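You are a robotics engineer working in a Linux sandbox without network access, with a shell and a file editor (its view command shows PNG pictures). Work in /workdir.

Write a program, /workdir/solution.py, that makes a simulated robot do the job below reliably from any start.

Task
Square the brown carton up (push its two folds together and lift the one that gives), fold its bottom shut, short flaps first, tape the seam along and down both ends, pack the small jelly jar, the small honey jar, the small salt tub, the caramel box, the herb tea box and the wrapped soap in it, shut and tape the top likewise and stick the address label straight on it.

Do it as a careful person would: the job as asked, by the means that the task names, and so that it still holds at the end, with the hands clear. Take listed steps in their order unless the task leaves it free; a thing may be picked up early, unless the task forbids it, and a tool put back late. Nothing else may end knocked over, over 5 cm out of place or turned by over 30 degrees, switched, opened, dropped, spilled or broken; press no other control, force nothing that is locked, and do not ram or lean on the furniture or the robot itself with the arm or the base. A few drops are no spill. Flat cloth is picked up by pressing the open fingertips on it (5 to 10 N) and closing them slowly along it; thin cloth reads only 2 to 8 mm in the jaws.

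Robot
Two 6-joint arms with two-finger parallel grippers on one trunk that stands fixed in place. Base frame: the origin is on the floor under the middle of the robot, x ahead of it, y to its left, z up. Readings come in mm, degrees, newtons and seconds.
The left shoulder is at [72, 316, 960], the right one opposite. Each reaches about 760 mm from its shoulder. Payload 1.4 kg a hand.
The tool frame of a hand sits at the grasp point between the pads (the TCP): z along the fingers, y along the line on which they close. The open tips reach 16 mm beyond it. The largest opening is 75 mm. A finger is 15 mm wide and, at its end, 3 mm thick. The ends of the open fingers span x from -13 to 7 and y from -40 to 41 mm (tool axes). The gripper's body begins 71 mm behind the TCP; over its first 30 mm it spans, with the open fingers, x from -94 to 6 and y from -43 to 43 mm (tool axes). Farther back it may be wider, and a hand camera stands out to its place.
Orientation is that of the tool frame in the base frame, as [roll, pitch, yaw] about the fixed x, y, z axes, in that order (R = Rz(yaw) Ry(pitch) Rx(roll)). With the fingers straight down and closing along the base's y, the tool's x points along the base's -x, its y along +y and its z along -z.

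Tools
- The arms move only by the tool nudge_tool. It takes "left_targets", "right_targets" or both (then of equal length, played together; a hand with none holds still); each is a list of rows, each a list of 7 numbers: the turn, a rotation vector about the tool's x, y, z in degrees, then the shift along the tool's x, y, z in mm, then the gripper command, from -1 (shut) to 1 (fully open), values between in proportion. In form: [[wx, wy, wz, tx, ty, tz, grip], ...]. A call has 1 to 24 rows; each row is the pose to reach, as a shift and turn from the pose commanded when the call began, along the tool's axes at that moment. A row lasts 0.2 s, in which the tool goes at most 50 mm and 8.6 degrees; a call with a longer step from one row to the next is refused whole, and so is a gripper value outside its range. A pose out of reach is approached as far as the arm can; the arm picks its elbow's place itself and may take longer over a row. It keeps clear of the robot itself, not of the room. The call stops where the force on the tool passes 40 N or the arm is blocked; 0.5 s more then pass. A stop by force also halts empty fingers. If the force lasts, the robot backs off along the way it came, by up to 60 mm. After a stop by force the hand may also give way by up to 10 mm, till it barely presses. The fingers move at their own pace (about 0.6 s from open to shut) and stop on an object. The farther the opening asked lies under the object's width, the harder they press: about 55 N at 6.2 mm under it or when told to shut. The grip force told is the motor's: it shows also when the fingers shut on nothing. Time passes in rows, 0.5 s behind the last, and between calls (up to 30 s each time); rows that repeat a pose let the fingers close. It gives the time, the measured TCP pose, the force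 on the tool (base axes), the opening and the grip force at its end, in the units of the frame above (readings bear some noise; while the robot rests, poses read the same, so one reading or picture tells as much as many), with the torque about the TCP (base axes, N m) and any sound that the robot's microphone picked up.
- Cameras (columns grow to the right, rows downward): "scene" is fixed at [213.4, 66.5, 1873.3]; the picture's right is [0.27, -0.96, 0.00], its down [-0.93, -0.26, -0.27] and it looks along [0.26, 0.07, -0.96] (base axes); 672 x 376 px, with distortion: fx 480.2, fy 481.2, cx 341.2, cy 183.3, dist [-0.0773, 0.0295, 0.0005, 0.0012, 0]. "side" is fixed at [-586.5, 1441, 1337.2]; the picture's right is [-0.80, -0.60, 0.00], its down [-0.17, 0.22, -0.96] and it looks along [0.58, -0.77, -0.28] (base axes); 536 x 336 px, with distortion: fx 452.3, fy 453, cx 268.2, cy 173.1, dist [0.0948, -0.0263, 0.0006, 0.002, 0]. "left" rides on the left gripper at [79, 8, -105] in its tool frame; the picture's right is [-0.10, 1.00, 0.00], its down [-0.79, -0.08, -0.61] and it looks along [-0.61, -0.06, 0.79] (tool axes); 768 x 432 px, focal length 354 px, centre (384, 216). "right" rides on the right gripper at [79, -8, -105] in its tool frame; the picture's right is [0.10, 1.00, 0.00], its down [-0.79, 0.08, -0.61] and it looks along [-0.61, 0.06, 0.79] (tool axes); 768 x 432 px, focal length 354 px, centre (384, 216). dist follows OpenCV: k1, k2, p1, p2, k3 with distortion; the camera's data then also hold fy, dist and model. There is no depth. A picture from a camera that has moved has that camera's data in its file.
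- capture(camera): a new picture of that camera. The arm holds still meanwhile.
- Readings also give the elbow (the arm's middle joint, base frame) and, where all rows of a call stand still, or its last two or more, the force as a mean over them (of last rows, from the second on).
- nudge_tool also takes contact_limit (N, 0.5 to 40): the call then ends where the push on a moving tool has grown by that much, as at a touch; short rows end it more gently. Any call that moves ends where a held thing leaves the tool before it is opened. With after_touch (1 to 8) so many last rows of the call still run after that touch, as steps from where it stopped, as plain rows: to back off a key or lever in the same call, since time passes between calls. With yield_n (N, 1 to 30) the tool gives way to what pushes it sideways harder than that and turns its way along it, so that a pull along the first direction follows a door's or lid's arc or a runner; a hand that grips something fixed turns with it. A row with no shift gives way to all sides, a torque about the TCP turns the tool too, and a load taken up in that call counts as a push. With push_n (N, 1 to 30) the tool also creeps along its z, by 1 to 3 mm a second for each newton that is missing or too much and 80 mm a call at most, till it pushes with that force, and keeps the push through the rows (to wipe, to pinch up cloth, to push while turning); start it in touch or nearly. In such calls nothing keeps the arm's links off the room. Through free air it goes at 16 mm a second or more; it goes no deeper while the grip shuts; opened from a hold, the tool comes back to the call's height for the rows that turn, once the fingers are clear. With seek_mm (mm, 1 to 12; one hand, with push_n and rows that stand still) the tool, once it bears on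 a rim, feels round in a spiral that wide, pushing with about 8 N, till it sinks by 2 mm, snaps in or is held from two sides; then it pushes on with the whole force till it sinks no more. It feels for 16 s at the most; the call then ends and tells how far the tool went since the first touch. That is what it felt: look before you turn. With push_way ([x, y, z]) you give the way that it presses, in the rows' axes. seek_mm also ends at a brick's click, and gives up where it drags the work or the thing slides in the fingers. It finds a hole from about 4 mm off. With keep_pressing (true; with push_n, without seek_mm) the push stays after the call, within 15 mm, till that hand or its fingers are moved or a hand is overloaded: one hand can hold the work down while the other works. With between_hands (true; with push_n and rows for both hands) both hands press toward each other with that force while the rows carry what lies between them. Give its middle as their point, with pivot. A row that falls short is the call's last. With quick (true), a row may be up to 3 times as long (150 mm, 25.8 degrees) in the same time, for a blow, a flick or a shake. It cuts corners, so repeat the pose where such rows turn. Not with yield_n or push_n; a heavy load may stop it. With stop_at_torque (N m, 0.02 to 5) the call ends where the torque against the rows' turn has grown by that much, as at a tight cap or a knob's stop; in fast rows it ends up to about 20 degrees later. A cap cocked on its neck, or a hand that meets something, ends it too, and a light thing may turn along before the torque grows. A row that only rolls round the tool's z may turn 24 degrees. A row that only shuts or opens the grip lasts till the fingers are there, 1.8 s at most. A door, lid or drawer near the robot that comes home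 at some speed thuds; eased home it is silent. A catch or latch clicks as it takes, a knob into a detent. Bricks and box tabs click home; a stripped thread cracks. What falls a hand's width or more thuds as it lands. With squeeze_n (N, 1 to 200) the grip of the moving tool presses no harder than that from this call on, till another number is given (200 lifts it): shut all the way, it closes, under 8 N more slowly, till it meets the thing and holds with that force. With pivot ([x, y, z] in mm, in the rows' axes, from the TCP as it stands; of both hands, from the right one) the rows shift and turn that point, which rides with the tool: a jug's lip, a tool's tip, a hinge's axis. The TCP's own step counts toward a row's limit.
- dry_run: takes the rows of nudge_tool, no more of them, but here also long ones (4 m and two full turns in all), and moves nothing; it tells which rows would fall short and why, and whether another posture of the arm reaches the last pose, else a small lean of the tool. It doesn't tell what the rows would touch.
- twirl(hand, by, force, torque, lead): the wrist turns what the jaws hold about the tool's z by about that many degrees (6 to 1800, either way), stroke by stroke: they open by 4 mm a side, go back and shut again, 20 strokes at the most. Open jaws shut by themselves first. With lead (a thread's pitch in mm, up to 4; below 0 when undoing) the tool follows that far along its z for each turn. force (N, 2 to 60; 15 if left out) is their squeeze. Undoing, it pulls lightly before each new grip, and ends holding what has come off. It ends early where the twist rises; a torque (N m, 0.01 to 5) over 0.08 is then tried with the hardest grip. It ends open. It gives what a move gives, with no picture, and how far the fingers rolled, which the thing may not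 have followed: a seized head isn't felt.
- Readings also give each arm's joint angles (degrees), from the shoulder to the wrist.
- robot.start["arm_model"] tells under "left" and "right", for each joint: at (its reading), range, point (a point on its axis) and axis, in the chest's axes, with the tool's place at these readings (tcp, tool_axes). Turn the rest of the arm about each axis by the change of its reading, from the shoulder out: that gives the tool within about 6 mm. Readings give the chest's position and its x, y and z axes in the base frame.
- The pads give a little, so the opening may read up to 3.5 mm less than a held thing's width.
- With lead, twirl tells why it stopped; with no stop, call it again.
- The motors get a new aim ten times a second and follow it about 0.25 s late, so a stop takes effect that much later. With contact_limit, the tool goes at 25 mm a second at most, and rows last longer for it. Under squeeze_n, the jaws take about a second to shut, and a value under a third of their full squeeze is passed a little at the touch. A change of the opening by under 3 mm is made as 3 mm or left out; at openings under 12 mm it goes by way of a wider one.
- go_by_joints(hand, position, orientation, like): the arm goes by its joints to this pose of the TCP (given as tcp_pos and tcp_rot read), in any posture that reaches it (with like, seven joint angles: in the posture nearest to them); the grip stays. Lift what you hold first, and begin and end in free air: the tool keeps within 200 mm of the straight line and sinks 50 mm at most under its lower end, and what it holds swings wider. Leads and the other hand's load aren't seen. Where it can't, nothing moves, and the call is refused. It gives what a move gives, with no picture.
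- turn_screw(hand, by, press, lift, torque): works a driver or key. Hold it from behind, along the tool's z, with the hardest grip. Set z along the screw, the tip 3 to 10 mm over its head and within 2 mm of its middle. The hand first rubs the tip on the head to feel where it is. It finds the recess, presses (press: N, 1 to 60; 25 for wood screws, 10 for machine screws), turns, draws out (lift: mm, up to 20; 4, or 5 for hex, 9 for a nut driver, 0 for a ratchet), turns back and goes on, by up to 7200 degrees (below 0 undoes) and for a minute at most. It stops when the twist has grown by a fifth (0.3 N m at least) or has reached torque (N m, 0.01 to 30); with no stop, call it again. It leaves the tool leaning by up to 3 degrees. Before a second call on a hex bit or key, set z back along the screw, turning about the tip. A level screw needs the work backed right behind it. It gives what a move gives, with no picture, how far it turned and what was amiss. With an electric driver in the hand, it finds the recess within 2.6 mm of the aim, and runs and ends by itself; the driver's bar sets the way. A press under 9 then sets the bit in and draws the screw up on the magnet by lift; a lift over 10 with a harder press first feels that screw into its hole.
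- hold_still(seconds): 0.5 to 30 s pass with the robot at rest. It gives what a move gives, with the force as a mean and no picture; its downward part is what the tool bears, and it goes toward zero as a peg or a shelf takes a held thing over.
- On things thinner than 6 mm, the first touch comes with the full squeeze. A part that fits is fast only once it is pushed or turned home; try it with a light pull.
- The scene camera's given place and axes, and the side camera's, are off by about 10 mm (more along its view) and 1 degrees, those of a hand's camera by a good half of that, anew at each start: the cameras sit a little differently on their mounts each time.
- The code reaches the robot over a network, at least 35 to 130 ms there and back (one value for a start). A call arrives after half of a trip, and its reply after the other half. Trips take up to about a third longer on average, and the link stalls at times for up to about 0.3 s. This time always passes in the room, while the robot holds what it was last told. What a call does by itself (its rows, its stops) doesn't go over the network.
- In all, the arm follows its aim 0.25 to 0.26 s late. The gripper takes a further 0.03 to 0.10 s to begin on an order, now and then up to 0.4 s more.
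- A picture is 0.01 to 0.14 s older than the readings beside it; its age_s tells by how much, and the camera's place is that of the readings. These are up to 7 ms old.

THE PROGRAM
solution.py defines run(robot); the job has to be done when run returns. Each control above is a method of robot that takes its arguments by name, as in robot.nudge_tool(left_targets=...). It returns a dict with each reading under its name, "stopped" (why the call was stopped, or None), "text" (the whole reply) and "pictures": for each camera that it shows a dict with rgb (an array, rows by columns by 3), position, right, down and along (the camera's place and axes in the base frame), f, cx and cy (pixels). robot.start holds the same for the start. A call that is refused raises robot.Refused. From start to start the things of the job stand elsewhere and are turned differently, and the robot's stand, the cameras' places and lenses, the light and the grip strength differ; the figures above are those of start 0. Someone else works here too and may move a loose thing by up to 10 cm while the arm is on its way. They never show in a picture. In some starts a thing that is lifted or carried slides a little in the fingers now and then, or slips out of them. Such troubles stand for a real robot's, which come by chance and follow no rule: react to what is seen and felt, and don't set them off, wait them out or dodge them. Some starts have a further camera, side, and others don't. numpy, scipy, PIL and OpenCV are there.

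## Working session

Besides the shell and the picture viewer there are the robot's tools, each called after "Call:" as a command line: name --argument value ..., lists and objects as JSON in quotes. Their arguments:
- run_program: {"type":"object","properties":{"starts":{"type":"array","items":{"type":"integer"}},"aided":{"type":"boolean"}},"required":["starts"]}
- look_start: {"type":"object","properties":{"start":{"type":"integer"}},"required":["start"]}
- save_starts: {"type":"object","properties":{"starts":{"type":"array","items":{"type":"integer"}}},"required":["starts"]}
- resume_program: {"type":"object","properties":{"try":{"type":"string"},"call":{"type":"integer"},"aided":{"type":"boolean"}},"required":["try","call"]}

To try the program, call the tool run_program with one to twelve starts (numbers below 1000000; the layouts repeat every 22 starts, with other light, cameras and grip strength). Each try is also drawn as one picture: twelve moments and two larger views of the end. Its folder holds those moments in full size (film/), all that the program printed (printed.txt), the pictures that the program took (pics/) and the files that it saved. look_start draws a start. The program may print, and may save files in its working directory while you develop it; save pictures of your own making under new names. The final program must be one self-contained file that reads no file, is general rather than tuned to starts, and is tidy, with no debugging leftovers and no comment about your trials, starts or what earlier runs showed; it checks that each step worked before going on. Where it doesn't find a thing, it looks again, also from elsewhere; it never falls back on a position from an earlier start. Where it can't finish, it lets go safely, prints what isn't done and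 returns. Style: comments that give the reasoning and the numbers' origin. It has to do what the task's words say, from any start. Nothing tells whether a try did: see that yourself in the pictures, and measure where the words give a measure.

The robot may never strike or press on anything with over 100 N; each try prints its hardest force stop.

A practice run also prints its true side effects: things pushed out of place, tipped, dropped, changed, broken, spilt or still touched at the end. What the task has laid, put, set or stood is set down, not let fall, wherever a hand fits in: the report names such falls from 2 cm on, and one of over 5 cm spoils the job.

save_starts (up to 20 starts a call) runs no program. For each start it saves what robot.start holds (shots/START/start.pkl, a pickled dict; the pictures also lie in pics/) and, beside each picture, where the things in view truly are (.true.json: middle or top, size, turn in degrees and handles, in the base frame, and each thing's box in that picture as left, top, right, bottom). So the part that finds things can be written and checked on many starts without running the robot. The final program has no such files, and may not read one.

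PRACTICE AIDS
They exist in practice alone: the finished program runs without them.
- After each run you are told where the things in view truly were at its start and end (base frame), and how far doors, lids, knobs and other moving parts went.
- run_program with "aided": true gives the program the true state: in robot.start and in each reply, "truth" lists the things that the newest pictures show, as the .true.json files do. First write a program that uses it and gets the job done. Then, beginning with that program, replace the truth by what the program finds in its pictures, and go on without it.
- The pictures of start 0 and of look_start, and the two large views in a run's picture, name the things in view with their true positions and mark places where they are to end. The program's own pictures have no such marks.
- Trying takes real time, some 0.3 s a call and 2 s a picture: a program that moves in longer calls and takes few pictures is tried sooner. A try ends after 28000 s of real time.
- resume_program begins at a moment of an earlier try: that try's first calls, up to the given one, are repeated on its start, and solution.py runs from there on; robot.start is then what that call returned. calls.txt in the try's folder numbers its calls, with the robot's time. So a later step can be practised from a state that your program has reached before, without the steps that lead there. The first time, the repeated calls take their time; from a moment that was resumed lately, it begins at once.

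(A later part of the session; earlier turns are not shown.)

Call:
resume_program --try "112_start53" --call 1040 --aided true

```text
start 53: the program ran to its end; ended at 1435 s after 44 calls; force stops 0; side effects: none; picture: runs/113_start53/film.png
truly, at the start (base frame, mm): brown carton middle [477.0, 170.0, 722.0], turned -54.0 degrees; small jelly jar middle [419.0, 429.0, 751.0], turned -41.0 degrees; brown carton inside top [441.0, 144.0, 798.0], turned -54.0 degrees; small honey jar middle [410.0, 520.0, 751.0], turned 40.0 degrees; small salt tub middle [551.0, 598.0, 750.0], turned -99.0 degrees; caramel box middle [364.0, 2.0, 750.0], turned -71.0 degrees; herb tea box middle [366.0, -135.0, 752.0], turned -157.0 degrees; wrapped soap middle [386.0, -399.0, 737.0], turned -124.0 degrees; address label middle [563.0, 470.0, 795.0], turned -73.0 degrees; brown carton front bottom flap middle [405.0, 119.0, 722.0], turned to 0.0 degrees (shut 90.0, open 0.0); brown carton back bottom flap middle [493.0, -3.0, 731.0], turned to 0.0 degrees (shut 90.0, open 0.0); brown carton left bottom flap middle [388.0, 149.0, 728.0], turned to 0.0 degrees (shut 90.0, open 0.0); brown carton right bottom flap middle [516.0, -29.0, 724.0], turned to -0.0 degrees (shut 90.0, open 0.0); brown carton back wall middle [565.0, 49.0, 731.0], turned to 178.0 degrees (shut 90.0, open 0.0); brown carton left wall middle [457.0, 199.0, 728.0], turned to 2.0 degrees (shut 90.0, open 0.0); red tape gun middle [589.0, -163.0, 749.0], turned 58.0 degrees
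truly, at the end (base frame, mm): brown carton middle [422.0, -1.0, 772.0], turned 148.0 degrees; small jelly jar middle [550.0, 56.0, 758.0], turned 177.0 degrees; brown carton inside top [463.0, 64.0, 728.0], turned 148.0 degrees; small honey jar middle [427.0, 134.0, 758.0], turned -58.0 degrees; small salt tub middle [491.0, 105.0, 753.0], turned 157.0 degrees; caramel box middle [387.0, 67.0, 757.0], turned -121.0 degrees; herb tea box middle [496.0, -4.0, 759.0], turned -122.0 degrees; wrapped soap middle [448.0, 44.0, 740.0], turned 147.0 degrees; address label middle [481.0, 92.0, 825.0], turned -123.0 degrees; brown carton right top flap middle [400.0, 105.0, 819.0], turned to 90.0 degrees (shut 90.0, open 0.0); brown carton right wall middle [367.0, 125.0, 772.0], turned to 88.6 degrees (shut 90.0, open 0.0); brown carton back top flap middle [481.0, 99.0, 823.0], turned to 90.3 degrees (shut 90.0, open 0.0); brown carton back wall middle [501.0, 131.0, 772.0], turned to 91.4 degrees (shut 90.0, open 0.0); brown carton front top flap middle [443.0, 32.0, 823.0], turned to 90.3 degrees (shut 90.0, open 0.0); brown carton back bottom flap middle [481.0, 99.0, 722.0], turned to 90.0 degrees (shut 90.0, open 0.0); brown carton front bottom flap middle [443.0, 32.0, 722.0], turned to 90.0 degrees (shut 90.0, open 0.0)
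truly, parts that move: brown carton front bottom flap turns from 90 (shut) to 0 (open) degrees: 0 at the start, -1 to 90.3 on the way, 90 at the end; brown carton back bottom flap turns from 90 (shut) to 0 (open) degrees: 0 at the start, -1.6 to 90.3 on the way, 90 at the end; brown carton left bottom flap turns from 90 (shut) to 0 (open) degrees: 0 at the start, -5.7 to 100.8 on the way, 89.7 at the end; brown carton right bottom flap turns from 90 (shut) to 0 (open) degrees: -0 at the start, -0.1 to 115.8 on the way, 89.7 at the end; brown carton back wall turns from 90 (shut) to 0 (open) degrees: 178 at the start, 45 to 178 on the way, 91.4 at the end; brown carton left wall turns from 90 (shut) to 0 (open) degrees: 2 at the start, 2 to 135 on the way, 88.6 at the end; brown carton left top flap turns from 90 (shut) to 0 (open) degrees: 0 at the start, 0 to 104.4 on the way, 90 at the end; brown carton front top flap turns from 90 (shut) to 0 (open) degrees: 0 at the start, -1.8 to 90.3 on the way, 90.3 at the end
DONE 1435
```

```bash
cd /workdir; rm -rf src_114; cp -r src src_114; df -h . | tail -1; du -sh runs | tail -1
```

```text
/dev/vda        252G  5.7G   76G   7% /
4.1G	runs
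```

Call:
run_program --starts '[70,71,72,73,79,83,84,85,86,87,75,80]' --aided true

```text
start 70: the program ran to its end; ended at 1077 s after 795 calls; force stops 0; side effects: none; picture: runs/114_start70/film.png
truly, at the start (base frame, mm): brown carton middle [474.0, 34.0, 722.0], turned -113.0 degrees; small jelly jar middle [358.0, 284.0, 751.0], turned -172.0 degrees; brown carton inside top [433.0, 52.0, 798.0], turned -113.0 degrees; small honey jar middle [567.0, 372.0, 751.0], turned -87.0 degrees; small salt tub middle [332.0, 403.0, 750.0], turned 77.0 degrees; caramel box middle [315.0, -237.0, 750.0], turned -46.0 degrees; herb tea box middle [315.0, -417.0, 752.0], turned 110.0 degrees; wrapped soap middle [310.0, -554.0, 737.0], turned -158.0 degrees; address label middle [563.0, 261.0, 795.0], turned -111.0 degrees; brown carton right bottom flap middle [323.0, -103.0, 724.0], turned to -0.0 degrees (shut 90.0, open 0.0); brown carton back bottom flap middle [333.0, -69.0, 731.0], turned to 0.0 degrees (shut 90.0, open 0.0); brown carton left bottom flap middle [409.0, 100.0, 728.0], turned to 0.0 degrees (shut 90.0, open 0.0); brown carton back wall middle [415.0, -104.0, 731.0], turned to 178.0 degrees (shut 90.0, open 0.0); brown carton front bottom flap middle [392.0, 69.0, 722.0], turned to 0.0 degrees (shut 90.0, open 0.0); brown carton back top flap middle [496.0, -139.0, 731.0], turned to 0.0 degrees (shut 90.0, open 0.0); brown carton left wall middle [487.0, 66.0, 728.0], turned to 2.0 degrees (shut 90.0, open 0.0)
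truly, at the end (base frame, mm): brown carton middle [456.0, -123.0, 772.0], turned 150.0 degrees; small jelly jar middle [585.0, -57.0, 758.0], turned 24.0 degrees; brown carton inside top [495.0, -56.0, 728.0], turned 150.0 degrees; small honey jar middle [463.0, 15.0, 758.0], turned 134.0 degrees; small salt tub middle [514.0, -23.0, 753.0], turned -123.0 degrees; caramel box middle [422.0, -57.0, 757.0], turned -30.0 degrees; herb tea box middle [527.0, -117.0, 759.0], turned 147.0 degrees; wrapped soap middle [478.0, -82.0, 740.0], turned 149.0 degrees; address label middle [515.0, -22.0, 825.0], turned -119.0 degrees; brown carton front top flap middle [476.0, -90.0, 823.0], turned to 90.3 degrees (shut 90.0, open 0.0); red tape gun middle [542.0, -409.0, 749.0], turned 47.0 degrees; brown carton right top flap middle [431.0, -18.0, 819.0], turned to 90.0 degrees (shut 90.0, open 0.0); brown carton right wall middle [397.0, 1.0, 772.0], turned to 88.7 degrees (shut 90.0, open 0.0); label feeder middle [588.0, 252.0, 757.0], turned -111.0 degrees; brown carton front bottom flap middle [476.0, -90.0, 722.0], turned to 90.0 degrees (shut 90.0, open 0.0); brown carton left top flap middle [557.0, -93.0, 819.0], turned to 90.0 degrees (shut 90.0, open 0.0)
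truly, parts that move: brown carton right bottom flap turns from 90 (shut) to 0 (open) degrees: -0 at the start, -0 to 123.1 on the way, 89.7 at the end; brown carton back bottom flap turns from 90 (shut) to 0 (open) degrees: 0 at the start, -1.4 to 90.3 on the way, 90 at the end; brown carton left bottom flap turns from 90 (shut) to 0 (open) degrees: 0 at the start, -4.6 to 110.1 on the way, 89.7 at the end; brown carton back wall turns from 90 (shut) to 0 (open) degrees: 178 at the start, 45 to 178 on the way, 91.3 at the end; brown carton front bottom flap turns from 90 (shut) to 0 (open) degrees: 0 at the start, -0.2 to 90.3 on the way, 90 at the end; brown carton back top flap turns from 90 (shut) to 0 (open) degrees: 0 at the start, -3.6 to 90.3 on the way, 90.3 at the end; brown carton left wall turns from 90 (shut) to 0 (open) degrees: 2 at the start, 2 to 135 on the way, 88.7 at the end; brown carton right wall turns from 90 (shut) to 0 (open) degrees: 2 at the start, 2 to 135 on the way, 88.7 at the end
DONE 1077

start 71: the program ran to its end; ended at 1064 s after 852 calls; force stops 0; side effects: none; picture: runs/114_start71/film.png
truly, at the start (base frame, mm): brown carton middle [375.0, 41.0, 722.0], turned -71.0 degrees; small jelly jar middle [425.0, 487.0, 751.0], turned -49.0 degrees; brown carton inside top [333.0, 26.0, 798.0], turned -71.0 degrees; small honey jar middle [332.0, 524.0, 751.0], turned 158.0 degrees; small salt tub middle [342.0, 341.0, 750.0], turned 165.0 degrees; caramel box middle [320.0, -279.0, 750.0], turned 98.0 degrees; herb tea box middle [358.0, -371.0, 752.0], turned -66.0 degrees; wrapped soap middle [341.0, -502.0, 737.0], turned -157.0 degrees; address label middle [467.0, 282.0, 795.0], turned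 -115.0 degrees; brown carton back bottom flap middle [340.0, -130.0, 731.0], turned to 0.0 degrees (shut 90.0, open 0.0); brown carton front bottom flap middle [291.0, 12.0, 722.0], turned to 0.0 degrees (shut 90.0, open 0.0); brown carton left bottom flap middle [283.0, 46.0, 728.0], turned to 0.0 degrees (shut 90.0, open 0.0); brown carton back wall middle [424.0, -101.0, 731.0], turned to 178.0 degrees (shut 90.0, open 0.0); brown carton left wall middle [364.0, 74.0, 728.0], turned to 2.0 degrees (shut 90.0, open 0.0); brown carton back top flap middle [508.0, -72.0, 731.0], turned to 0.0 degrees (shut 90.0, open 0.0); brown carton front top flap middle [459.0, 70.0, 722.0], turned to 0.0 degrees (shut 90.0, open 0.0)
truly, at the end (base frame, mm): brown carton middle [440.0, -209.0, 772.0], turned 143.0 degrees; small jelly jar middle [571.0, -165.0, 758.0], turned -99.0 degrees; brown carton inside top [486.0, -148.0, 728.0], turned 143.0 degrees; small honey jar middle [458.0, -70.0, 758.0], turned 73.0 degrees; small salt tub middle [511.0, -111.0, 753.0], turned 19.0 degrees; caramel box middle [417.0, -138.0, 757.0], turned 145.0 degrees; herb tea box middle [514.0, -214.0, 759.0], turned -36.0 degrees; address label middle [503.0, -117.0, 825.0], turned -127.0 degrees; brown carton front top flap middle [463.0, -179.0, 823.0], turned to 90.3 degrees (shut 90.0, open 0.0); brown carton right top flap middle [427.0, -102.0, 819.0], turned to 90.0 degrees (shut 90.0, open 0.0); label feeder middle [491.0, 271.0, 757.0], turned -115.0 degrees; brown carton right wall middle [396.0, -79.0, 772.0], turned to 88.7 degrees (shut 90.0, open 0.0); brown carton left top flap middle [543.0, -192.0, 819.0], turned to 90.0 degrees (shut 90.0, open 0.0); brown carton front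 bottom flap middle [463.0, -179.0, 722.0], turned to 90.0 degrees (shut 90.0, open 0.0); brown carton back top flap middle [507.0, -115.0, 823.0], turned to 90.3 degrees (shut 90.0, open 0.0); brown carton left wall middle [574.0, -214.0, 772.0], turned to 88.7 degrees (shut 90.0, open 0.0)
truly, parts that move: brown carton back bottom flap turns from 90 (shut) to 0 (open) degrees: 0 at the start, -1.8 to 90.3 on the way, 90 at the end; brown carton front bottom flap turns from 90 (shut) to 0 (open) degrees: 0 at the start, -1.3 to 90.3 on the way, 90 at the end; brown carton left bottom flap turns from 90 (shut) to 0 (open) degrees: 0 at the start, -5.3 to 121 on the way, 89.7 at the end; brown carton back wall turns from 90 (shut) to 0 (open) degrees: 178 at the start, 45 to 178 on the way, 91.3 at the end; brown carton left wall turns from 90 (shut) to 0 (open) degrees: 2 at the start, 2 to 135 on the way, 88.7 at the end; brown carton back top flap turns from 90 (shut) to 0 (open) degrees: 0 at the start, -2.1 to 90.3 on the way, 90.3 at the end; brown carton front top flap turns from 90 (shut) to 0 (open) degrees: 0 at the start, -2 to 90.3 on the way, 90.3 at the end; brown carton left top flap turns from 90 (shut) to 0 (open) degrees: 0 at the start, 0 to 105.1 on the way, 90 at the end
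DONE 1064

start 72: the program ran to its end; ended at 1090 s after 862 calls; force stops 0; side effects: none; picture: runs/114_start72/film.png
truly, at the start (base frame, mm): brown carton middle [421.0, 178.0, 722.0], turned -93.0 degrees; small jelly jar middle [363.0, 373.0, 751.0], turned -87.0 degrees; brown carton inside top [377.0, 181.0, 798.0], turned -93.0 degrees; small honey jar middle [444.0, 340.0, 751.0], turned -15.0 degrees; small salt tub middle [410.0, 467.0, 750.0], turned 110.0 degrees; caramel box middle [422.0, -165.0, 750.0], turned 171.0 degrees; herb tea box middle [364.0, -297.0, 752.0], turned -58.0 degrees; wrapped soap middle [390.0, -438.0, 737.0], turned 161.0 degrees; address label middle [622.0, 353.0, 795.0], turned -63.0 degrees; brown carton back bottom flap middle [325.0, 33.0, 731.0], turned to 0.0 degrees (shut 90.0, open 0.0); brown carton left bottom flap middle [338.0, 218.0, 728.0], turned to 0.0 degrees (shut 90.0, open 0.0); brown carton left wall middle [423.0, 214.0, 728.0], turned to 2.0 degrees (shut 90.0, open 0.0); brown carton back wall middle [414.0, 29.0, 731.0], turned to 178.0 degrees (shut 90.0, open 0.0); brown carton front bottom flap middle [332.0, 183.0, 722.0], turned to 0.0 degrees (shut 90.0, open 0.0); brown carton left top flap middle [508.0, 209.0, 728.0], turned to 0.0 degrees (shut 90.0, open 0.0); brown carton front top flap middle [510.0, 174.0, 722.0], turned to 0.0 degrees (shut 90.0, open 0.0)
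truly, at the end (base frame, mm): brown carton middle [471.0, -119.0, 772.0], turned 151.0 degrees; small jelly jar middle [597.0, -54.0, 758.0], turned 154.0 degrees; brown carton inside top [509.0, -52.0, 728.0], turned 151.0 degrees; small honey jar middle [472.0, 18.0, 758.0], turned -103.0 degrees; small salt tub middle [532.0, -18.0, 753.0], turned 16.0 degrees; caramel box middle [427.0, -58.0, 757.0], turned -31.0 degrees; herb tea box middle [549.0, -117.0, 759.0], turned -30.0 degrees; wrapped soap middle [496.0, -79.0, 740.0], turned 150.0 degrees; address label middle [526.0, -23.0, 825.0], turned -120.0 degrees; brown carton front top flap middle [490.0, -86.0, 823.0], turned to 90.3 degrees (shut 90.0, open 0.0); brown carton right top flap middle [443.0, -15.0, 819.0], turned to 90.0 degrees (shut 90.0, open 0.0); brown carton right wall middle [410.0, 3.0, 772.0], turned to 88.7 degrees (shut 90.0, open 0.0); brown carton front bottom flap middle [490.0, -86.0, 722.0], turned to 90.0 degrees (shut 90.0, open 0.0); brown carton left top flap middle [571.0, -88.0, 819.0], turned to 90.0 degrees (shut 90.0, open 0.0)
truly, parts that move: brown carton back bottom flap turns from 90 (shut) to 0 (open) degrees: 0 at the start, -1.5 to 90.3 on the way, 90 at the end; brown carton left bottom flap turns from 90 (shut) to 0 (open) degrees: 0 at the start, -3.9 to 102.5 on the way, 89.7 at the end; brown carton left wall turns from 90 (shut) to 0 (open) degrees: 2 at the start, 2 to 135 on the way, 88.7 at the end; brown carton back wall turns from 90 (shut) to 0 (open) degrees: 178 at the start, 45 to 178 on the way, 91.3 at the end; brown carton front bottom flap turns from 90 (shut) to 0 (open) degrees: 0 at the start, -1.5 to 90.3 on the way, 90 at the end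; brown carton left top flap turns from 90 (shut) to 0 (open) degrees: 0 at the start, 0 to 109.5 on the way, 90 at the end; brown carton front top flap turns from 90 (shut) to 0 (open) degrees: 0 at the start, -1.9 to 90.3 on the way, 90.3 at the end; brown carton right bottom flap turns from 90 (shut) to 0 (open) degrees: -0 at the start, -0 to 114 on the way, 89.7 at the end
DONE 1090

start 73: the program ran to its end; ended at 1099 s after 863 calls; force stops 0; side effects: none; picture: runs/114_start73/film.png
truly, at the start (base frame, mm): brown carton middle [544.0, 194.0, 722.0], turned -102.0 degrees; small jelly jar middle [590.0, 434.0, 751.0], turned 161.0 degrees; brown carton inside top [500.0, 203.0, 798.0], turned -102.0 degrees; small honey jar middle [643.0, 581.0, 751.0], turned 26.0 degrees; small salt tub middle [486.0, 562.0, 750.0], turned 170.0 degrees; caramel box middle [494.0, -109.0, 750.0], turned 178.0 degrees; herb tea box middle [486.0, -194.0, 752.0], turned -64.0 degrees; wrapped soap middle [491.0, -340.0, 737.0], turned 48.0 degrees; address label middle [747.0, 434.0, 795.0], turned -96.0 degrees; brown carton left bottom flap middle [468.0, 245.0, 728.0], turned to 0.0 degrees (shut 90.0, open 0.0); brown carton front bottom flap middle [457.0, 212.0, 722.0], turned to 0.0 degrees (shut 90.0, open 0.0); brown carton left wall middle [551.0, 228.0, 728.0], turned to 2.0 degrees (shut 90.0, open 0.0); brown carton back bottom flap middle [427.0, 65.0, 731.0], turned to 0.0 degrees (shut 90.0, open 0.0); brown carton left top flap middle [634.0, 211.0, 728.0], turned to 0.0 degrees (shut 90.0, open 0.0); brown carton right bottom flap middle [423.0, 30.0, 724.0], turned to -0.0 degrees (shut 90.0, open 0.0); brown carton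 front top flap middle [631.0, 176.0, 722.0], turned to 0.0 degrees (shut 90.0, open 0.0)
truly, at the end (base frame, mm): brown carton middle [457.0, -116.0, 772.0], turned 148.0 degrees; small jelly jar middle [589.0, -58.0, 758.0], turned 141.0 degrees; brown carton inside top [497.0, -50.0, 728.0], turned 148.0 degrees; small honey jar middle [469.0, 8.0, 758.0], turned -14.0 degrees; small salt tub middle [534.0, -18.0, 755.0], turned -101.0 degrees; caramel box middle [421.0, -54.0, 757.0], turned -121.0 degrees; herb tea box middle [540.0, -127.0, 759.0], turned -31.0 degrees; wrapped soap middle [485.0, -74.0, 740.0], turned -32.0 degrees; address label middle [519.0, -26.0, 825.0], turned -122.0 degrees; brown carton front top flap middle [477.0, -83.0, 823.0], turned to 90.3 degrees (shut 90.0, open 0.0); brown carton right top flap middle [435.0, -12.0, 819.0], turned to 90.0 degrees (shut 90.0, open 0.0); brown carton right wall middle [402.0, 9.0, 772.0], turned to 89.8 degrees (shut 90.0, open 0.0); brown carton front bottom flap middle [477.0, -83.0, 722.0], turned to 90.0 degrees (shut 90.0, open 0.0); brown carton left top flap middle [560.0, -89.0, 819.0], turned to 90.0 degrees (shut 90.0, open 0.0)
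truly, parts that move: brown carton left bottom flap turns from 90 (shut) to 0 (open) degrees: 0 at the start, -4.3 to 99.9 on the way, 89.7 at the end; brown carton front bottom flap turns from 90 (shut) to 0 (open) degrees: 0 at the start, 0 to 90.3 on the way, 90 at the end; brown carton left wall turns from 90 (shut) to 0 (open) degrees: 2 at the start, 2 to 135 on the way, 89.8 at the end; brown carton back bottom flap turns from 90 (shut) to 0 (open) degrees: 0 at the start, -1.4 to 90.3 on the way, 90 at the end; brown carton left top flap turns from 90 (shut) to 0 (open) degrees: 0 at the start, 0 to 105.1 on the way, 90 at the end; brown carton right bottom flap turns from 90 (shut) to 0 (open) degrees: -0 at the start, -0 to 120.3 on the way, 89.7 at the end; brown carton front top flap turns from 90 (shut) to 0 (open) degrees: 0 at the start, -2 to 90.3 on the way, 90.3 at the end; brown carton right wall turns from 90 (shut) to 0 (open) degrees: 2 at the start, 2 to 135 on the way, 89.8 at the end
DONE 1099

start 79: the program ran to its end; ended at 1013 s after 790 calls; force stops 0; side effects: none; picture: runs/114_start79/film.png
truly, at the start (base frame, mm): brown carton middle [458.0, 78.0, 722.0], turned -99.0 degrees; small jelly jar middle [520.0, 467.0, 751.0], turned 168.0 degrees; brown carton inside top [414.0, 84.0, 798.0], turned -99.0 degrees; small honey jar middle [360.0, 385.0, 751.0], turned 32.0 degrees; small salt tub middle [430.0, 295.0, 750.0], turned -96.0 degrees; caramel box middle [397.0, -253.0, 750.0], turned -8.0 degrees; herb tea box middle [379.0, -349.0, 752.0], turned -65.0 degrees; wrapped soap middle [381.0, -507.0, 737.0], turned -6.0 degrees; address label middle [585.0, 334.0, 795.0], turned -88.0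 degrees; brown carton back bottom flap middle [348.0, -57.0, 731.0], turned to 0.0 degrees (shut 90.0, open 0.0); brown carton right bottom flap middle [347.0, -93.0, 724.0], turned to -0.0 degrees (shut 90.0, open 0.0); brown carton back wall middle [436.0, -71.0, 731.0], turned to 178.0 degrees (shut 90.0, open 0.0); brown carton left bottom flap middle [380.0, 125.0, 728.0], turned to 0.0 degrees (shut 90.0, open 0.0); brown carton front bottom flap middle [371.0, 91.0, 722.0], turned to 0.0 degrees (shut 90.0, open 0.0); brown carton back top flap middle [524.0, -84.0, 731.0], turned to 0.0 degrees (shut 90.0, open 0.0); brown carton left wall middle [464.0, 112.0, 728.0], turned to 2.0 degrees (shut 90.0, open 0.0)
truly, at the end (base frame, mm): brown carton middle [451.0, -123.0, 772.0], turned 148.0 degrees; small jelly jar middle [582.0, -67.0, 758.0], turned -74.0 degrees; brown carton inside top [492.0, -57.0, 728.0], turned 148.0 degrees; small honey jar middle [462.0, 3.0, 758.0], turned -91.0 degrees; small salt tub middle [526.0, -21.0, 755.0], turned 177.0 degrees; caramel box middle [415.0, -55.0, 757.0], turned 60.0 degrees; herb tea box middle [528.0, -127.0, 759.0], turned -32.0 degrees; wrapped soap middle [479.0, -82.0, 740.0], turned -32.0 degrees; address label middle [510.0, -25.0, 825.0], turned -122.0 degrees; brown carton front top flap middle [472.0, -90.0, 823.0], turned to 90.3 degrees (shut 90.0, open 0.0); brown carton right top flap middle [428.0, -17.0, 819.0], turned to 90.0 degrees (shut 90.0, open 0.0); brown carton right wall middle [395.0, 3.0, 772.0], turned to 88.6 degrees (shut 90.0, open 0.0); brown carton left top flap middle [553.0, -96.0, 819.0], turned to 90.0 degrees (shut 90.0, open 0.0); brown carton front bottom flap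 middle [472.0, -90.0, 722.0], turned to 90.0 degrees (shut 90.0, open 0.0); red tape gun middle [582.0, -356.0, 749.0], turned 51.0 degrees; label feeder middle [611.0, 336.0, 757.0], turned -88.0 degrees
truly, parts that move: brown carton back bottom flap turns from 90 (shut) to 0 (open) degrees: 0 at the start, -1.4 to 90.3 on the way, 90 at the end; brown carton right bottom flap turns from 90 (shut) to 0 (open) degrees: -0 at the start, -0 to 118.5 on the way, 89.7 at the end; brown carton back wall turns from 90 (shut) to 0 (open) degrees: 178 at the start, 45 to 178 on the way, 91.4 at the end; brown carton left bottom flap turns from 90 (shut) to 0 (open) degrees: 0 at the start, -2.4 to 111.6 on the way, 89.7 at the end; brown carton front bottom flap turns from 90 (shut) to 0 (open) degrees: 0 at the start, -2.5 to 90.3 on the way, 90 at the end; brown carton back top flap turns from 90 (shut) to 0 (open) degrees: 0 at the start, -2.6 to 90.3 on the way, 90.3 at the end; brown carton left wall turns from 90 (shut) to 0 (open) degrees: 2 at the start, 2 to 135 on the way, 88.6 at the end; brown carton right wall turns from 90 (shut) to 0 (open) degrees: 2 at the start, 2 to 135 on the way, 88.6 at the end
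DONE 1013

start 83: the program ran to its end; ended at 1082 s after 850 calls; force stops 0; side effects: none; picture: runs/114_start83/film.png
truly, at the start (base frame, mm): brown carton middle [485.0, 75.0, 722.0], turned -90.0 degrees; small jelly jar middle [433.0, 266.0, 751.0], turned -35.0 degrees; brown carton inside top [440.0, 75.0, 798.0], turned -90.0 degrees; small honey jar middle [507.0, 452.0, 751.0], turned -70.0 degrees; small salt tub middle [341.0, 399.0, 750.0], turned 109.0 degrees; caramel box middle [333.0, -496.0, 750.0], turned 93.0 degrees; herb tea box middle [327.0, -334.0, 752.0], turned -88.0 degrees; wrapped soap middle [347.0, -421.0, 737.0], turned 63.0 degrees; address label middle [555.0, 335.0, 795.0], turned -90.0 degrees; brown carton back bottom flap middle [396.0, -75.0, 731.0], turned to 0.0 degrees (shut 90.0, open 0.0); brown carton back wall middle [485.0, -75.0, 731.0], turned to 178.0 degrees (shut 90.0, open 0.0); brown carton left bottom flap middle [400.0, 110.0, 728.0], turned to 0.0 degrees (shut 90.0, open 0.0); brown carton front bottom flap middle [396.0, 75.0, 722.0], turned to 0.0 degrees (shut 90.0, open 0.0); brown carton left wall middle [485.0, 110.0, 728.0], turned to 2.0 degrees (shut 90.0, open 0.0); brown carton back top flap middle [574.0, -75.0, 731.0], turned to 0.0 degrees (shut 90.0, open 0.0); brown carton left top flap middle [570.0, 110.0, 728.0], turned to 0.0 degrees (shut 90.0, open 0.0)
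truly, at the end (base frame, mm): brown carton middle [459.0, -116.0, 772.0], turned 148.0 degrees; small jelly jar middle [591.0, -62.0, 758.0], turned -40.0 degrees; brown carton inside top [500.0, -51.0, 728.0], turned 148.0 degrees; small honey jar middle [465.0, 16.0, 758.0], turned 58.0 degrees; small salt tub middle [526.0, -11.0, 753.0], turned 11.0 degrees; caramel box middle [426.0, -47.0, 757.0], turned -121.0 degrees; herb tea box middle [534.0, -123.0, 759.0], turned 57.0 degrees; address label middle [519.0, -24.0, 825.0], turned -123.0 degrees; brown carton front top flap middle [479.0, -84.0, 823.0], turned to 90.3 degrees (shut 90.0, open 0.0); brown carton right top flap middle [437.0, -12.0, 819.0], turned to 90.0 degrees (shut 90.0, open 0.0); label feeder middle [581.0, 335.0, 757.0], turned -90.0 degrees; brown carton right wall middle [405.0, 9.0, 772.0], turned to 89.8 degrees (shut 90.0, open 0.0); brown carton front bottom flap middle [479.0, -84.0, 722.0], turned to 90.0 degrees (shut 90.0, open 0.0); brown carton left top flap middle [562.0, -90.0, 819.0], turned to 90.0 degrees (shut 90.0, open 0.0); red tape gun middle [596.0, -339.0, 749.0], turned 46.0 degrees; brown carton back top flap middle [520.0, -18.0, 823.0], turned to 90.3 degrees (shut 90.0, open 0.0)
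truly, parts that move: brown carton back bottom flap turns from 90 (shut) to 0 (open) degrees: 0 at the start, -1 to 90.3 on the way, 90 at the end; brown carton back wall turns from 90 (shut) to 0 (open) degrees: 178 at the start, 45 to 178 on the way, 90.2 at the end; brown carton left bottom flap turns from 90 (shut) to 0 (open) degrees: 0 at the start, -2.5 to 112.5 on the way, 89.7 at the end; brown carton front bottom flap turns from 90 (shut) to 0 (open) degrees: 0 at the start, -1.5 to 90.3 on the way, 90 at the end; brown carton left wall turns from 90 (shut) to 0 (open) degrees: 2 at the start, 2 to 135 on the way, 89.8 at the end; brown carton back top flap turns from 90 (shut) to 0 (open) degrees: 0 at the start, -1.8 to 90.3 on the way, 90.3 at the end; brown carton left top flap turns from 90 (shut) to 0 (open) degrees: 0 at the start, 0 to 105.4 on the way, 90 at the end; brown carton right bottom flap turns from 90 (shut) to 0 (open) degrees: -0 at the start, -0 to 118.3 on the way, 89.7 at the end
DONE 1082

start 84: the program ran to its end; ended at 623 s after 481 calls; force stops 0; side effects: parcel honey is still touched; picture: runs/114_start84/film.png
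truly, at the start (base frame, mm): brown carton middle [401.0, -1.0, 722.0], turned -63.0 degrees; small jelly jar middle [445.0, 200.0, 751.0], turned -51.0 degrees; brown carton inside top [361.0, -22.0, 798.0], turned -63.0 degrees; small honey jar middle [308.0, 252.0, 751.0], turned -37.0 degrees; small salt tub middle [325.0, 332.0, 750.0], turned -88.0 degrees; caramel box middle [330.0, -249.0, 750.0], turned -175.0 degrees; herb tea box middle [310.0, -385.0, 752.0], turned -171.0 degrees; wrapped soap middle [309.0, -497.0, 737.0], turned 147.0 degrees; address label middle [524.0, 322.0, 795.0], turned -61.0 degrees; brown carton back bottom flap middle [391.0, -175.0, 731.0], turned to 0.0 degrees (shut 90.0, open 0.0); brown carton back wall middle [470.0, -134.0, 731.0], turned to 178.0 degrees (shut 90.0, open 0.0); brown carton front bottom flap middle [322.0, -42.0, 722.0], turned to 0.0 degrees (shut 90.0, open 0.0); brown carton left bottom flap middle [309.0, -9.0, 728.0], turned to 0.0 degrees (shut 90.0, open 0.0); brown carton left wall middle [385.0, 30.0, 728.0], turned to 2.0 degrees (shut 90.0, open 0.0); brown carton left top flap middle [460.0, 69.0, 728.0], turned to 0.0 degrees (shut 90.0, open 0.0); brown carton back top flap middle [549.0, -94.0, 731.0], turned to 0.0 degrees (shut 90.0, open 0.0)
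truly, at the end (base frame, mm): brown carton middle [419.0, -64.0, 772.0], turned 147.0 degrees; small jelly jar middle [544.0, -14.0, 758.0], turned 163.0 degrees; brown carton inside top [461.0, 1.0, 728.0], turned 147.0 degrees; small honey jar middle [435.0, 30.0, 959.0], turned -159.0 degrees; small salt tub middle [325.0, 332.0, 750.0], turned -88.0 degrees; caramel box middle [415.0, -370.0, 750.0], turned -175.0 degrees; herb tea box middle [310.0, -385.0, 752.0], turned -171.0 degrees; wrapped soap middle [309.0, -497.0, 737.0], turned 147.0 degrees; address label middle [524.0, 322.0, 795.0], turned -61.0 degrees; brown carton back top flap middle [499.0, 67.0, 861.0], turned to 0.8 degrees (shut 90.0, open 0.0); brown carton right top flap middle [366.0, 61.0, 857.0], turned to 1.3 degrees (shut 90.0, open 0.0); brown carton front top flap middle [419.0, -65.0, 861.0], turned to -1.4 degrees (shut 90.0, open 0.0); brown carton left top flap middle [553.0, -58.0, 857.0], turned to 0.8 degrees (shut 90.0, open 0.0); brown carton back wall middle [500.0, 67.0, 772.0], turned to 91.2 degrees (shut 90.0, open 0.0); brown carton right wall middle [365.0, 62.0, 772.0], turned to 88.8 degrees (shut 90.0, open 0.0); brown carton right bottom flap middle [398.0, 42.0, 726.0], turned to 89.9 degrees (shut 90.0, open 0.0)
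truly, parts that move: brown carton back bottom flap turns from 90 (shut) to 0 (open) degrees: 0 at the start, -1.4 to 90.3 on the way, 90.2 at the end; brown carton back wall turns from 90 (shut) to 0 (open) degrees: 178 at the start, 45 to 178 on the way, 91.2 at the end; brown carton front bottom flap turns from 90 (shut) to 0 (open) degrees: 0 at the start, -0.5 to 90.3 on the way, 90.2 at the end; brown carton left bottom flap turns from 90 (shut) to 0 (open) degrees: 0 at the start, -4.4 to 122.8 on the way, 89.9 at the end; brown carton left wall turns from 90 (shut) to 0 (open) degrees: 2 at the start, 2 to 135 on the way, 88.8 at the end; brown carton left top flap turns from 90 (shut) to 0 (open) degrees: 0 at the start, 0 to 0.8 on the way, 0.8 at the end; brown carton back top flap turns from 90 (shut) to 0 (open) degrees: 0 at the start, 0 to 1.6 on the way, 0.8 at the end; brown carton right bottom flap turns from 90 (shut) to 0 (open) degrees: -0 at the start, -0 to 116.6 on the way, 89.9 at the end
FAILED pack Failed('the honey jar does not go into the carton')

start 85: the program ran to its end; ended at 312 s after 248 calls; force stops 0; side effects: none; picture: runs/114_start85/film.png
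truly, at the start (base frame, mm): brown carton middle [435.0, 75.0, 722.0], turned -90.0 degrees; small jelly jar middle [362.0, 387.0, 751.0], turned 56.0 degrees; brown carton inside top [390.0, 75.0, 798.0], turned -90.0 degrees; small honey jar middle [395.0, 480.0, 751.0], turned 140.0 degrees; small salt tub middle [480.0, 237.0, 750.0], turned -178.0 degrees; caramel box middle [290.0, -399.0, 750.0], turned 2.0 degrees; herb tea box middle [350.0, -337.0, 752.0], turned -87.0 degrees; wrapped soap middle [277.0, -161.0, 737.0], turned -93.0 degrees; address label middle [505.0, 335.0, 795.0], turned -90.0 degrees; brown carton back bottom flap middle [346.0, -75.0, 731.0], turned to 0.0 degrees (shut 90.0, open 0.0); brown carton left bottom flap middle [350.0, 110.0, 728.0], turned to 0.0 degrees (shut 90.0, open 0.0); brown carton front bottom flap middle [346.0, 75.0, 722.0], turned to 0.0 degrees (shut 90.0, open 0.0); brown carton left wall middle [435.0, 110.0, 728.0], turned to 2.0 degrees (shut 90.0, open 0.0); brown carton back wall middle [435.0, -75.0, 731.0], turned to 178.0 degrees (shut 90.0, open 0.0); label feeder middle [531.0, 335.0, 757.0], turned -90.0 degrees; brown carton left top flap middle [520.0, 110.0, 728.0], turned to 0.0 degrees (shut 90.0, open 0.0)
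truly, at the end (base frame, mm): brown carton middle [517.0, 137.0, 722.0], turned -97.0 degrees; small jelly jar middle [362.0, 387.0, 751.0], turned 56.0 degrees; brown carton inside top [473.0, 143.0, 798.0], turned -97.0 degrees; small honey jar middle [395.0, 480.0, 751.0], turned 140.0 degrees; small salt tub middle [354.0, 293.0, 750.0], turned -179.0 degrees; caramel box middle [290.0, -399.0, 750.0], turned 2.0 degrees; herb tea box middle [350.0, -337.0, 752.0], turned -87.0 degrees; wrapped soap middle [367.0, -469.0, 737.0], turned -93.0 degrees; address label middle [505.0, 335.0, 795.0], turned -90.0 degrees; brown carton front bottom flap middle [429.0, 148.0, 722.0], turned to 0.0 degrees (shut 90.0, open 0.0); brown carton left wall middle [522.0, 172.0, 728.0], turned to 2.0 degrees (shut 90.0, open 0.0); brown carton left bottom flap middle [437.0, 183.0, 728.0], turned to 0.1 degrees (shut 90.0, open 0.0); brown carton back wall middle [499.0, -11.0, 731.0], turned to 178.0 degrees (shut 90.0, open 0.0); brown carton back bottom flap middle [411.0, -1.0, 731.0], turned to 0.1 degrees (shut 90.0, open 0.0); brown carton front top flap middle [606.0, 127.0, 722.0], turned to 0.0 degrees (shut 90.0, open 0.0); brown carton back top flap middle [587.0, -22.0, 731.0], turned to 0.1 degrees (shut 90.0, open 0.0)
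truly, parts that move: brown carton back bottom flap turns from 90 (shut) to 0 (open) degrees: 0 at the start, 0 to 0.1 on the way, 0.1 at the end; brown carton left bottom flap turns from 90 (shut) to 0 (open) degrees: 0 at the start, 0 to 0.1 on the way, 0.1 at the end; brown carton front bottom flap turns from 90 (shut) to 0 (open) degrees: 0 at the start, 0 to 0 on the way, 0 at the end; brown carton left wall turns from 90 (shut) to 0 (open) degrees: 2 at the start, 2 to 2 on the way, 2 at the end; brown carton back wall turns from 90 (shut) to 0 (open) degrees: 178 at the start, 178 to 178 on the way, 178 at the end; brown carton left top flap turns from 90 (shut) to 0 (open) degrees: 0 at the start, 0 to 0.1 on the way, 0.1 at the end; brown carton right bottom flap turns from 90 (shut) to 0 (open) degrees: -0 at the start, -0 to -0 on the way, -0 at the end; brown carton right wall turns from 90 (shut) to 0 (open) degrees: 2 at the start, 2 to 2 on the way, 2 at the end
FAILED open Failed('the carton did not open')

start 86: the program ran to its end; ended at 1018 s after 823 calls; force stops 0; side effects: none; picture: runs/114_start86/film.png
truly, at the start (base frame, mm): brown carton middle [563.0, 107.0, 722.0], turned -90.0 degrees; small jelly jar middle [356.0, 400.0, 751.0], turned -65.0 degrees; brown carton inside top [518.0, 106.0, 798.0], turned -90.0 degrees; small honey jar middle [409.0, 287.0, 751.0], turned 95.0 degrees; small salt tub middle [439.0, 444.0, 750.0], turned 81.0 degrees; caramel box middle [404.0, -231.0, 750.0], turned 114.0 degrees; herb tea box middle [364.0, -42.0, 752.0], turned 25.0 degrees; wrapped soap middle [388.0, -375.0, 737.0], turned 30.0 degrees; address label middle [553.0, 422.0, 795.0], turned -73.0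 degrees; brown carton left bottom flap middle [478.0, 141.0, 728.0], turned to 0.0 degrees (shut 90.0, open 0.0); brown carton front bottom flap middle [474.0, 106.0, 722.0], turned to 0.0 degrees (shut 90.0, open 0.0); red tape gun middle [650.0, -296.0, 749.0], turned 22.0 degrees; brown carton left wall middle [563.0, 142.0, 728.0], turned to 2.0 degrees (shut 90.0, open 0.0); label feeder middle [578.0, 430.0, 757.0], turned -73.0 degrees; brown carton back bottom flap middle [475.0, -44.0, 731.0], turned to 0.0 degrees (shut 90.0, open 0.0); brown carton right bottom flap middle [480.0, -79.0, 724.0], turned to -0.0 degrees (shut 90.0, open 0.0)
truly, at the end (base frame, mm): brown carton middle [469.0, -120.0, 772.0], turned 150.0 degrees; small jelly jar middle [591.0, -63.0, 758.0], turned 162.0 degrees; brown carton inside top [507.0, -53.0, 728.0], turned 150.0 degrees; small honey jar middle [470.0, 13.0, 758.0], turned 15.0 degrees; small salt tub middle [530.0, -17.0, 753.0], turned -23.0 degrees; caramel box middle [428.0, -51.0, 757.0], turned 150.0 degrees; herb tea box middle [545.0, -120.0, 759.0], turned 59.0 degrees; address label middle [526.0, -21.0, 825.0], turned -120.0 degrees; brown carton front top flap middle [488.0, -87.0, 823.0], turned to 90.3 degrees (shut 90.0, open 0.0); brown carton right top flap middle [442.0, -15.0, 819.0], turned to 90.0 degrees (shut 90.0, open 0.0); label feeder middle [578.0, 430.0, 757.0], turned -73.0 degrees; brown carton right wall middle [409.0, 3.0, 772.0], turned to 88.8 degrees (shut 90.0, open 0.0); brown carton front bottom flap middle [488.0, -87.0, 722.0], turned to 90.0 degrees (shut 90.0, open 0.0); brown carton left top flap middle [570.0, -90.0, 819.0], turned to 90.0 degrees (shut 90.0, open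 0.0)
truly, parts that move: brown carton left bottom flap turns from 90 (shut) to 0 (open) degrees: 0 at the start, -4.4 to 117 on the way, 89.7 at the end; brown carton front bottom flap turns from 90 (shut) to 0 (open) degrees: 0 at the start, 0 to 90.3 on the way, 90 at the end; brown carton left wall turns from 90 (shut) to 0 (open) degrees: 2 at the start, 2 to 135 on the way, 88.8 at the end; brown carton back bottom flap turns from 90 (shut) to 0 (open) degrees: 0 at the start, -1.4 to 90.3 on the way, 90 at the end; brown carton right bottom flap turns from 90 (shut) to 0 (open) degrees: -0 at the start, -0 to 115.5 on the way, 89.7 at the end; brown carton back wall turns from 90 (shut) to 0 (open) degrees: 178 at the start, 45 to 178 on the way, 91.2 at the end; brown carton back top flap turns from 90 (shut) to 0 (open) degrees: 0 at the start, -1.3 to 90.3 on the way, 90.3 at the end; brown carton right wall turns from 90 (shut) to 0 (open) degrees: 2 at the start, 2 to 135 on the way, 88.8 at the end
DONE 1018

start 87: the program ran to its end; ended at 1121 s after 829 calls; force stops 0; side effects: none; picture: runs/114_start87/film.png
truly, at the start (base frame, mm): brown carton middle [580.0, 206.0, 722.0], turned -123.0 degrees; small jelly jar middle [390.0, 220.0, 751.0], turned 56.0 degrees; brown carton inside top [543.0, 230.0, 798.0], turned -123.0 degrees; small honey jar middle [477.0, 449.0, 751.0], turned -73.0 degrees; small salt tub middle [429.0, 598.0, 750.0], turned 85.0 degrees; caramel box middle [467.0, -246.0, 750.0], turned -179.0 degrees; herb tea box middle [449.0, -97.0, 752.0], turned -165.0 degrees; wrapped soap middle [432.0, -338.0, 737.0], turned 91.0 degrees; address label middle [676.0, 423.0, 795.0], turned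 -74.0 degrees; red tape gun middle [656.0, -286.0, 749.0], turned 52.0 degrees
truly, at the end (base frame, mm): brown carton middle [463.0, -118.0, 772.0], turned 147.0 degrees; small jelly jar middle [593.0, -59.0, 758.0], turned -68.0 degrees; brown carton inside top [504.0, -53.0, 728.0], turned 147.0 degrees; small honey jar middle [469.0, 19.0, 758.0], turned -150.0 degrees; small salt tub middle [530.0, -15.0, 753.0], turned -168.0 degrees; caramel box middle [429.0, -46.0, 757.0], turned 149.0 degrees; herb tea box middle [539.0, -122.0, 759.0], turned -123.0 degrees; wrapped soap middle [485.0, -76.0, 740.0], turned -34.0 degrees; address label middle [521.0, -23.0, 825.0], turned -123.0 degrees; brown carton front top flap middle [484.0, -86.0, 823.0], turned to 90.3 degrees (shut 90.0, open 0.0); brown carton right top flap middle [442.0, -12.0, 819.0], turned to 90.0 degrees (shut 90.0, open 0.0); brown carton right wall middle [409.0, 8.0, 772.0], turned to 88.8 degrees (shut 90.0, open 0.0); brown carton front bottom flap middle [484.0, -86.0, 722.0], turned to 90.0 degrees (shut 90.0, open 0.0); brown carton left top flap middle [565.0, -93.0, 819.0], turned to 90.0 degrees (shut 90.0, open 0.0)
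truly, parts that move: brown carton back bottom flap turns from 90 (shut) to 0 (open) degrees: 0 at the start, -1.4 to 90.3 on the way, 90 at the end; brown carton front bottom flap turns from 90 (shut) to 0 (open) degrees: 0 at the start, 0 to 90.3 on the way, 90 at the end; brown carton left bottom flap turns from 90 (shut) to 0 (open) degrees: 0 at the start, -4.7 to 115.5 on the way, 89.7 at the end; brown carton right bottom flap turns from 90 (shut) to 0 (open) degrees: -0 at the start, -0 to 115.3 on the way, 89.7 at the end; brown carton back wall turns from 90 (shut) to 0 (open) degrees: 178 at the start, 45 to 178 on the way, 91.2 at the end; brown carton left wall turns from 90 (shut) to 0 (open) degrees: 2 at the start, 2 to 135 on the way, 88.8 at the end; brown carton right top flap turns from 90 (shut) to 0 (open) degrees: -0 at the start, -0.2 to 105.4 on the way, 90 at the end; brown carton back top flap turns from 90 (shut) to 0 (open) degrees: 0 at the start, -1.4 to 90.3 on the way, 90.3 at the end
DONE 1121

start 75: the program ran to its end; ended at 1117 s after 884 calls; force stops 0; side effects: none; picture: runs/114_start75/film.png
truly, at the start (base frame, mm): brown carton middle [477.0, 170.0, 722.0], turned -54.0 degrees; small jelly jar middle [419.0, 429.0, 751.0], turned -41.0 degrees; brown carton inside top [441.0, 144.0, 798.0], turned -54.0 degrees; small honey jar middle [410.0, 520.0, 751.0], turned 40.0 degrees; small salt tub middle [551.0, 598.0, 750.0], turned -99.0 degrees; caramel box middle [364.0, 2.0, 750.0], turned -71.0 degrees; herb tea box middle [366.0, -135.0, 752.0], turned -157.0 degrees; wrapped soap middle [386.0, -399.0, 737.0], turned -124.0 degrees; address label middle [563.0, 470.0, 795.0],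 turned -73.0 degrees; brown carton left wall middle [457.0, 199.0, 728.0], turned to 2.0 degrees (shut 90.0, open 0.0); brown carton left bottom flap middle [388.0, 149.0, 728.0], turned to 0.0 degrees (shut 90.0, open 0.0); brown carton front bottom flap middle [405.0, 119.0, 722.0], turned to 0.0 degrees (shut 90.0, open 0.0); brown carton left top flap middle [526.0, 249.0, 728.0], turned to 0.0 degrees (shut 90.0, open 0.0); brown carton back bottom flap middle [493.0, -3.0, 731.0], turned to 0.0 degrees (shut 90.0, open 0.0); brown carton front top flap middle [549.0, 222.0, 722.0], turned to 0.0 degrees (shut 90.0, open 0.0); brown carton right bottom flap middle [516.0, -29.0, 724.0], turned to -0.0 degrees (shut 90.0, open 0.0)
truly, at the end (base frame, mm): brown carton middle [427.0, 10.0, 772.0], turned 149.0 degrees; small jelly jar middle [549.0, 74.0, 758.0], turned 93.0 degrees; brown carton inside top [467.0, 76.0, 728.0], turned 149.0 degrees; small honey jar middle [431.0, 151.0, 758.0], turned -48.0 degrees; small salt tub middle [491.0, 110.0, 753.0], turned 162.0 degrees; caramel box middle [391.0, 76.0, 757.0], turned -119.0 degrees; herb tea box middle [498.0, 11.0, 759.0], turned -120.0 degrees; wrapped soap middle [447.0, 59.0, 740.0], turned 151.0 degrees; address label middle [484.0, 105.0, 825.0], turned -121.0 degrees; brown carton right top flap middle [402.0, 115.0, 819.0], turned to 90.0 degrees (shut 90.0, open 0.0); brown carton right wall middle [369.0, 134.0, 772.0], turned to 88.8 degrees (shut 90.0, open 0.0); brown carton back top flap middle [484.0, 111.0, 823.0], turned to 90.3 degrees (shut 90.0, open 0.0); brown carton back wall middle [503.0, 144.0, 772.0], turned to 91.2 degrees (shut 90.0, open 0.0); brown carton front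 top flap middle [447.0, 43.0, 823.0], turned to 90.3 degrees (shut 90.0, open 0.0); brown carton back bottom flap middle [484.0, 111.0, 722.0], turned to 90.0 degrees (shut 90.0, open 0.0); brown carton front bottom flap middle [447.0, 43.0, 722.0], turned to 90.0 degrees (shut 90.0, open 0.0)
truly, parts that move: brown carton left wall turns from 90 (shut) to 0 (open) degrees: 2 at the start, 2 to 135 on the way, 88.8 at the end; brown carton left bottom flap turns from 90 (shut) to 0 (open) degrees: 0 at the start, -4.6 to 121.1 on the way, 89.7 at the end; brown carton front bottom flap turns from 90 (shut) to 0 (open) degrees: 0 at the start, 0 to 90.3 on the way, 90 at the end; brown carton left top flap turns from 90 (shut) to 0 (open) degrees: 0 at the start, 0 to 105.2 on the way, 90 at the end; brown carton back bottom flap turns from 90 (shut) to 0 (open) degrees: 0 at the start, -1.4 to 90.3 on the way, 90 at the end; brown carton front top flap turns from 90 (shut) to 0 (open) degrees: 0 at the start, -1.8 to 90.3 on the way, 90.3 at the end; brown carton right bottom flap turns from 90 (shut) to 0 (open) degrees: -0 at the start, -0.1 to 113.4 on the way, 89.7 at the end; brown carton back wall turns from 90 (shut) to 0 (open) degrees: 178 at the start, 45 to 178 on the way, 91.2 at the end
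DONE 1117

start 80: the program ran to its end; ended at 1170 s after 910 calls; force stops 0; side effects: none; picture: runs/114_start80/film.png
truly, at the start (base frame, mm): brown carton middle [459.0, 228.0, 722.0], turned -63.0 degrees; small jelly jar middle [320.0, 163.0, 751.0], turned -97.0 degrees; brown carton inside top [419.0, 208.0, 798.0], turned -63.0 degrees; small honey jar middle [337.0, 466.0, 751.0], turned -79.0 degrees; small salt tub middle [395.0, 702.0, 750.0], turned -75.0 degrees; caramel box middle [318.0, 17.0, 750.0], turned -112.0 degrees; herb tea box middle [345.0, -109.0, 752.0], turned 135.0 degrees; wrapped soap middle [372.0, -259.0, 737.0], turned 83.0 degrees; address label middle [450.0, 529.0, 795.0], turned -74.0 degrees; label feeder middle [475.0, 537.0, 757.0], turned -74.0 degrees; brown carton left wall middle [443.0, 259.0, 728.0], turned to 2.0 degrees (shut 90.0, open 0.0); brown carton back bottom flap middle [447.0, 54.0, 731.0], turned to 0.0 degrees (shut 90.0, open 0.0); brown carton left bottom flap middle [368.0, 221.0, 728.0], turned to 0.0 degrees (shut 90.0, open 0.0); brown carton left top flap middle [519.0, 297.0, 728.0], turned to 0.0 degrees (shut 90.0, open 0.0); brown carton right bottom flap middle [466.0, 25.0, 724.0], turned to -0.0 degrees (shut 90.0, open 0.0); brown carton front bottom flap middle [380.0, 188.0, 722.0], turned to 0.0 degrees (shut 90.0, open 0.0)
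truly, at the end (base frame, mm): brown carton middle [415.0, -81.0, 772.0], turned 149.0 degrees; small jelly jar middle [539.0, -23.0, 758.0], turned 124.0 degrees; brown carton inside top [454.0, -16.0, 728.0], turned 149.0 degrees; small honey jar middle [416.0, 62.0, 758.0], turned -150.0 degrees; small salt tub middle [480.0, 27.0, 753.0], turned 151.0 degrees; caramel box middle [374.0, -9.0, 757.0], turned -31.0 degrees; herb tea box middle [492.0, -82.0, 759.0], turned -121.0 degrees; address label middle [470.0, 16.0, 825.0], turned -120.0 degrees; brown carton right wall middle [357.0, 43.0, 772.0], turned to 88.7 degrees (shut 90.0, open 0.0); brown carton front top flap middle [434.0, -49.0, 823.0], turned to 90.3 degrees (shut 90.0, open 0.0); brown carton right top flap middle [390.0, 24.0, 819.0], turned to 90.0 degrees (shut 90.0, open 0.0); label feeder middle [475.0, 537.0, 757.0], turned -74.0 degrees; brown carton back top flap middle [471.0, 19.0, 823.0], turned to 90.3 degrees (shut 90.0, open 0.0); brown carton left top flap middle [516.0, -53.0, 819.0], turned to 90.0 degrees (shut 90.0, open 0.0); red tape gun middle [562.0, -230.0, 749.0], turned 50.0 degrees; brown carton back wall middle [491.0, 52.0, 772.0], turned to 91.3 degrees (shut 90.0, open 0.0)
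truly, parts that move: brown carton left wall turns from 90 (shut) to 0 (open) degrees: 2 at the start, 2 to 135 on the way, 88.7 at the end; brown carton back bottom flap turns from 90 (shut) to 0 (open) degrees: 0 at the start, -0.9 to 90.3 on the way, 90 at the end; brown carton left bottom flap turns from 90 (shut) to 0 (open) degrees: 0 at the start, -1.9 to 115.9 on the way, 89.7 at the end; brown carton left top flap turns from 90 (shut) to 0 (open) degrees: 0 at the start, -4.7 to 103.7 on the way, 90 at the end; brown carton right bottom flap turns from 90 (shut) to 0 (open) degrees: -0 at the start, -0 to 123.2 on the way, 89.7 at the end; brown carton front bottom flap turns from 90 (shut) to 0 (open) degrees: 0 at the start, -1.7 to 90.3 on the way, 90 at the end; brown carton front top flap turns from 90 (shut) to 0 (open) degrees: 0 at the start, -3.8 to 90.3 on the way, 90.3 at the end; brown carton back wall turns from 90 (shut) to 0 (open) degrees: 178 at the start, 45 to 178 on the way, 91.3 at the end
DONE 1170
```

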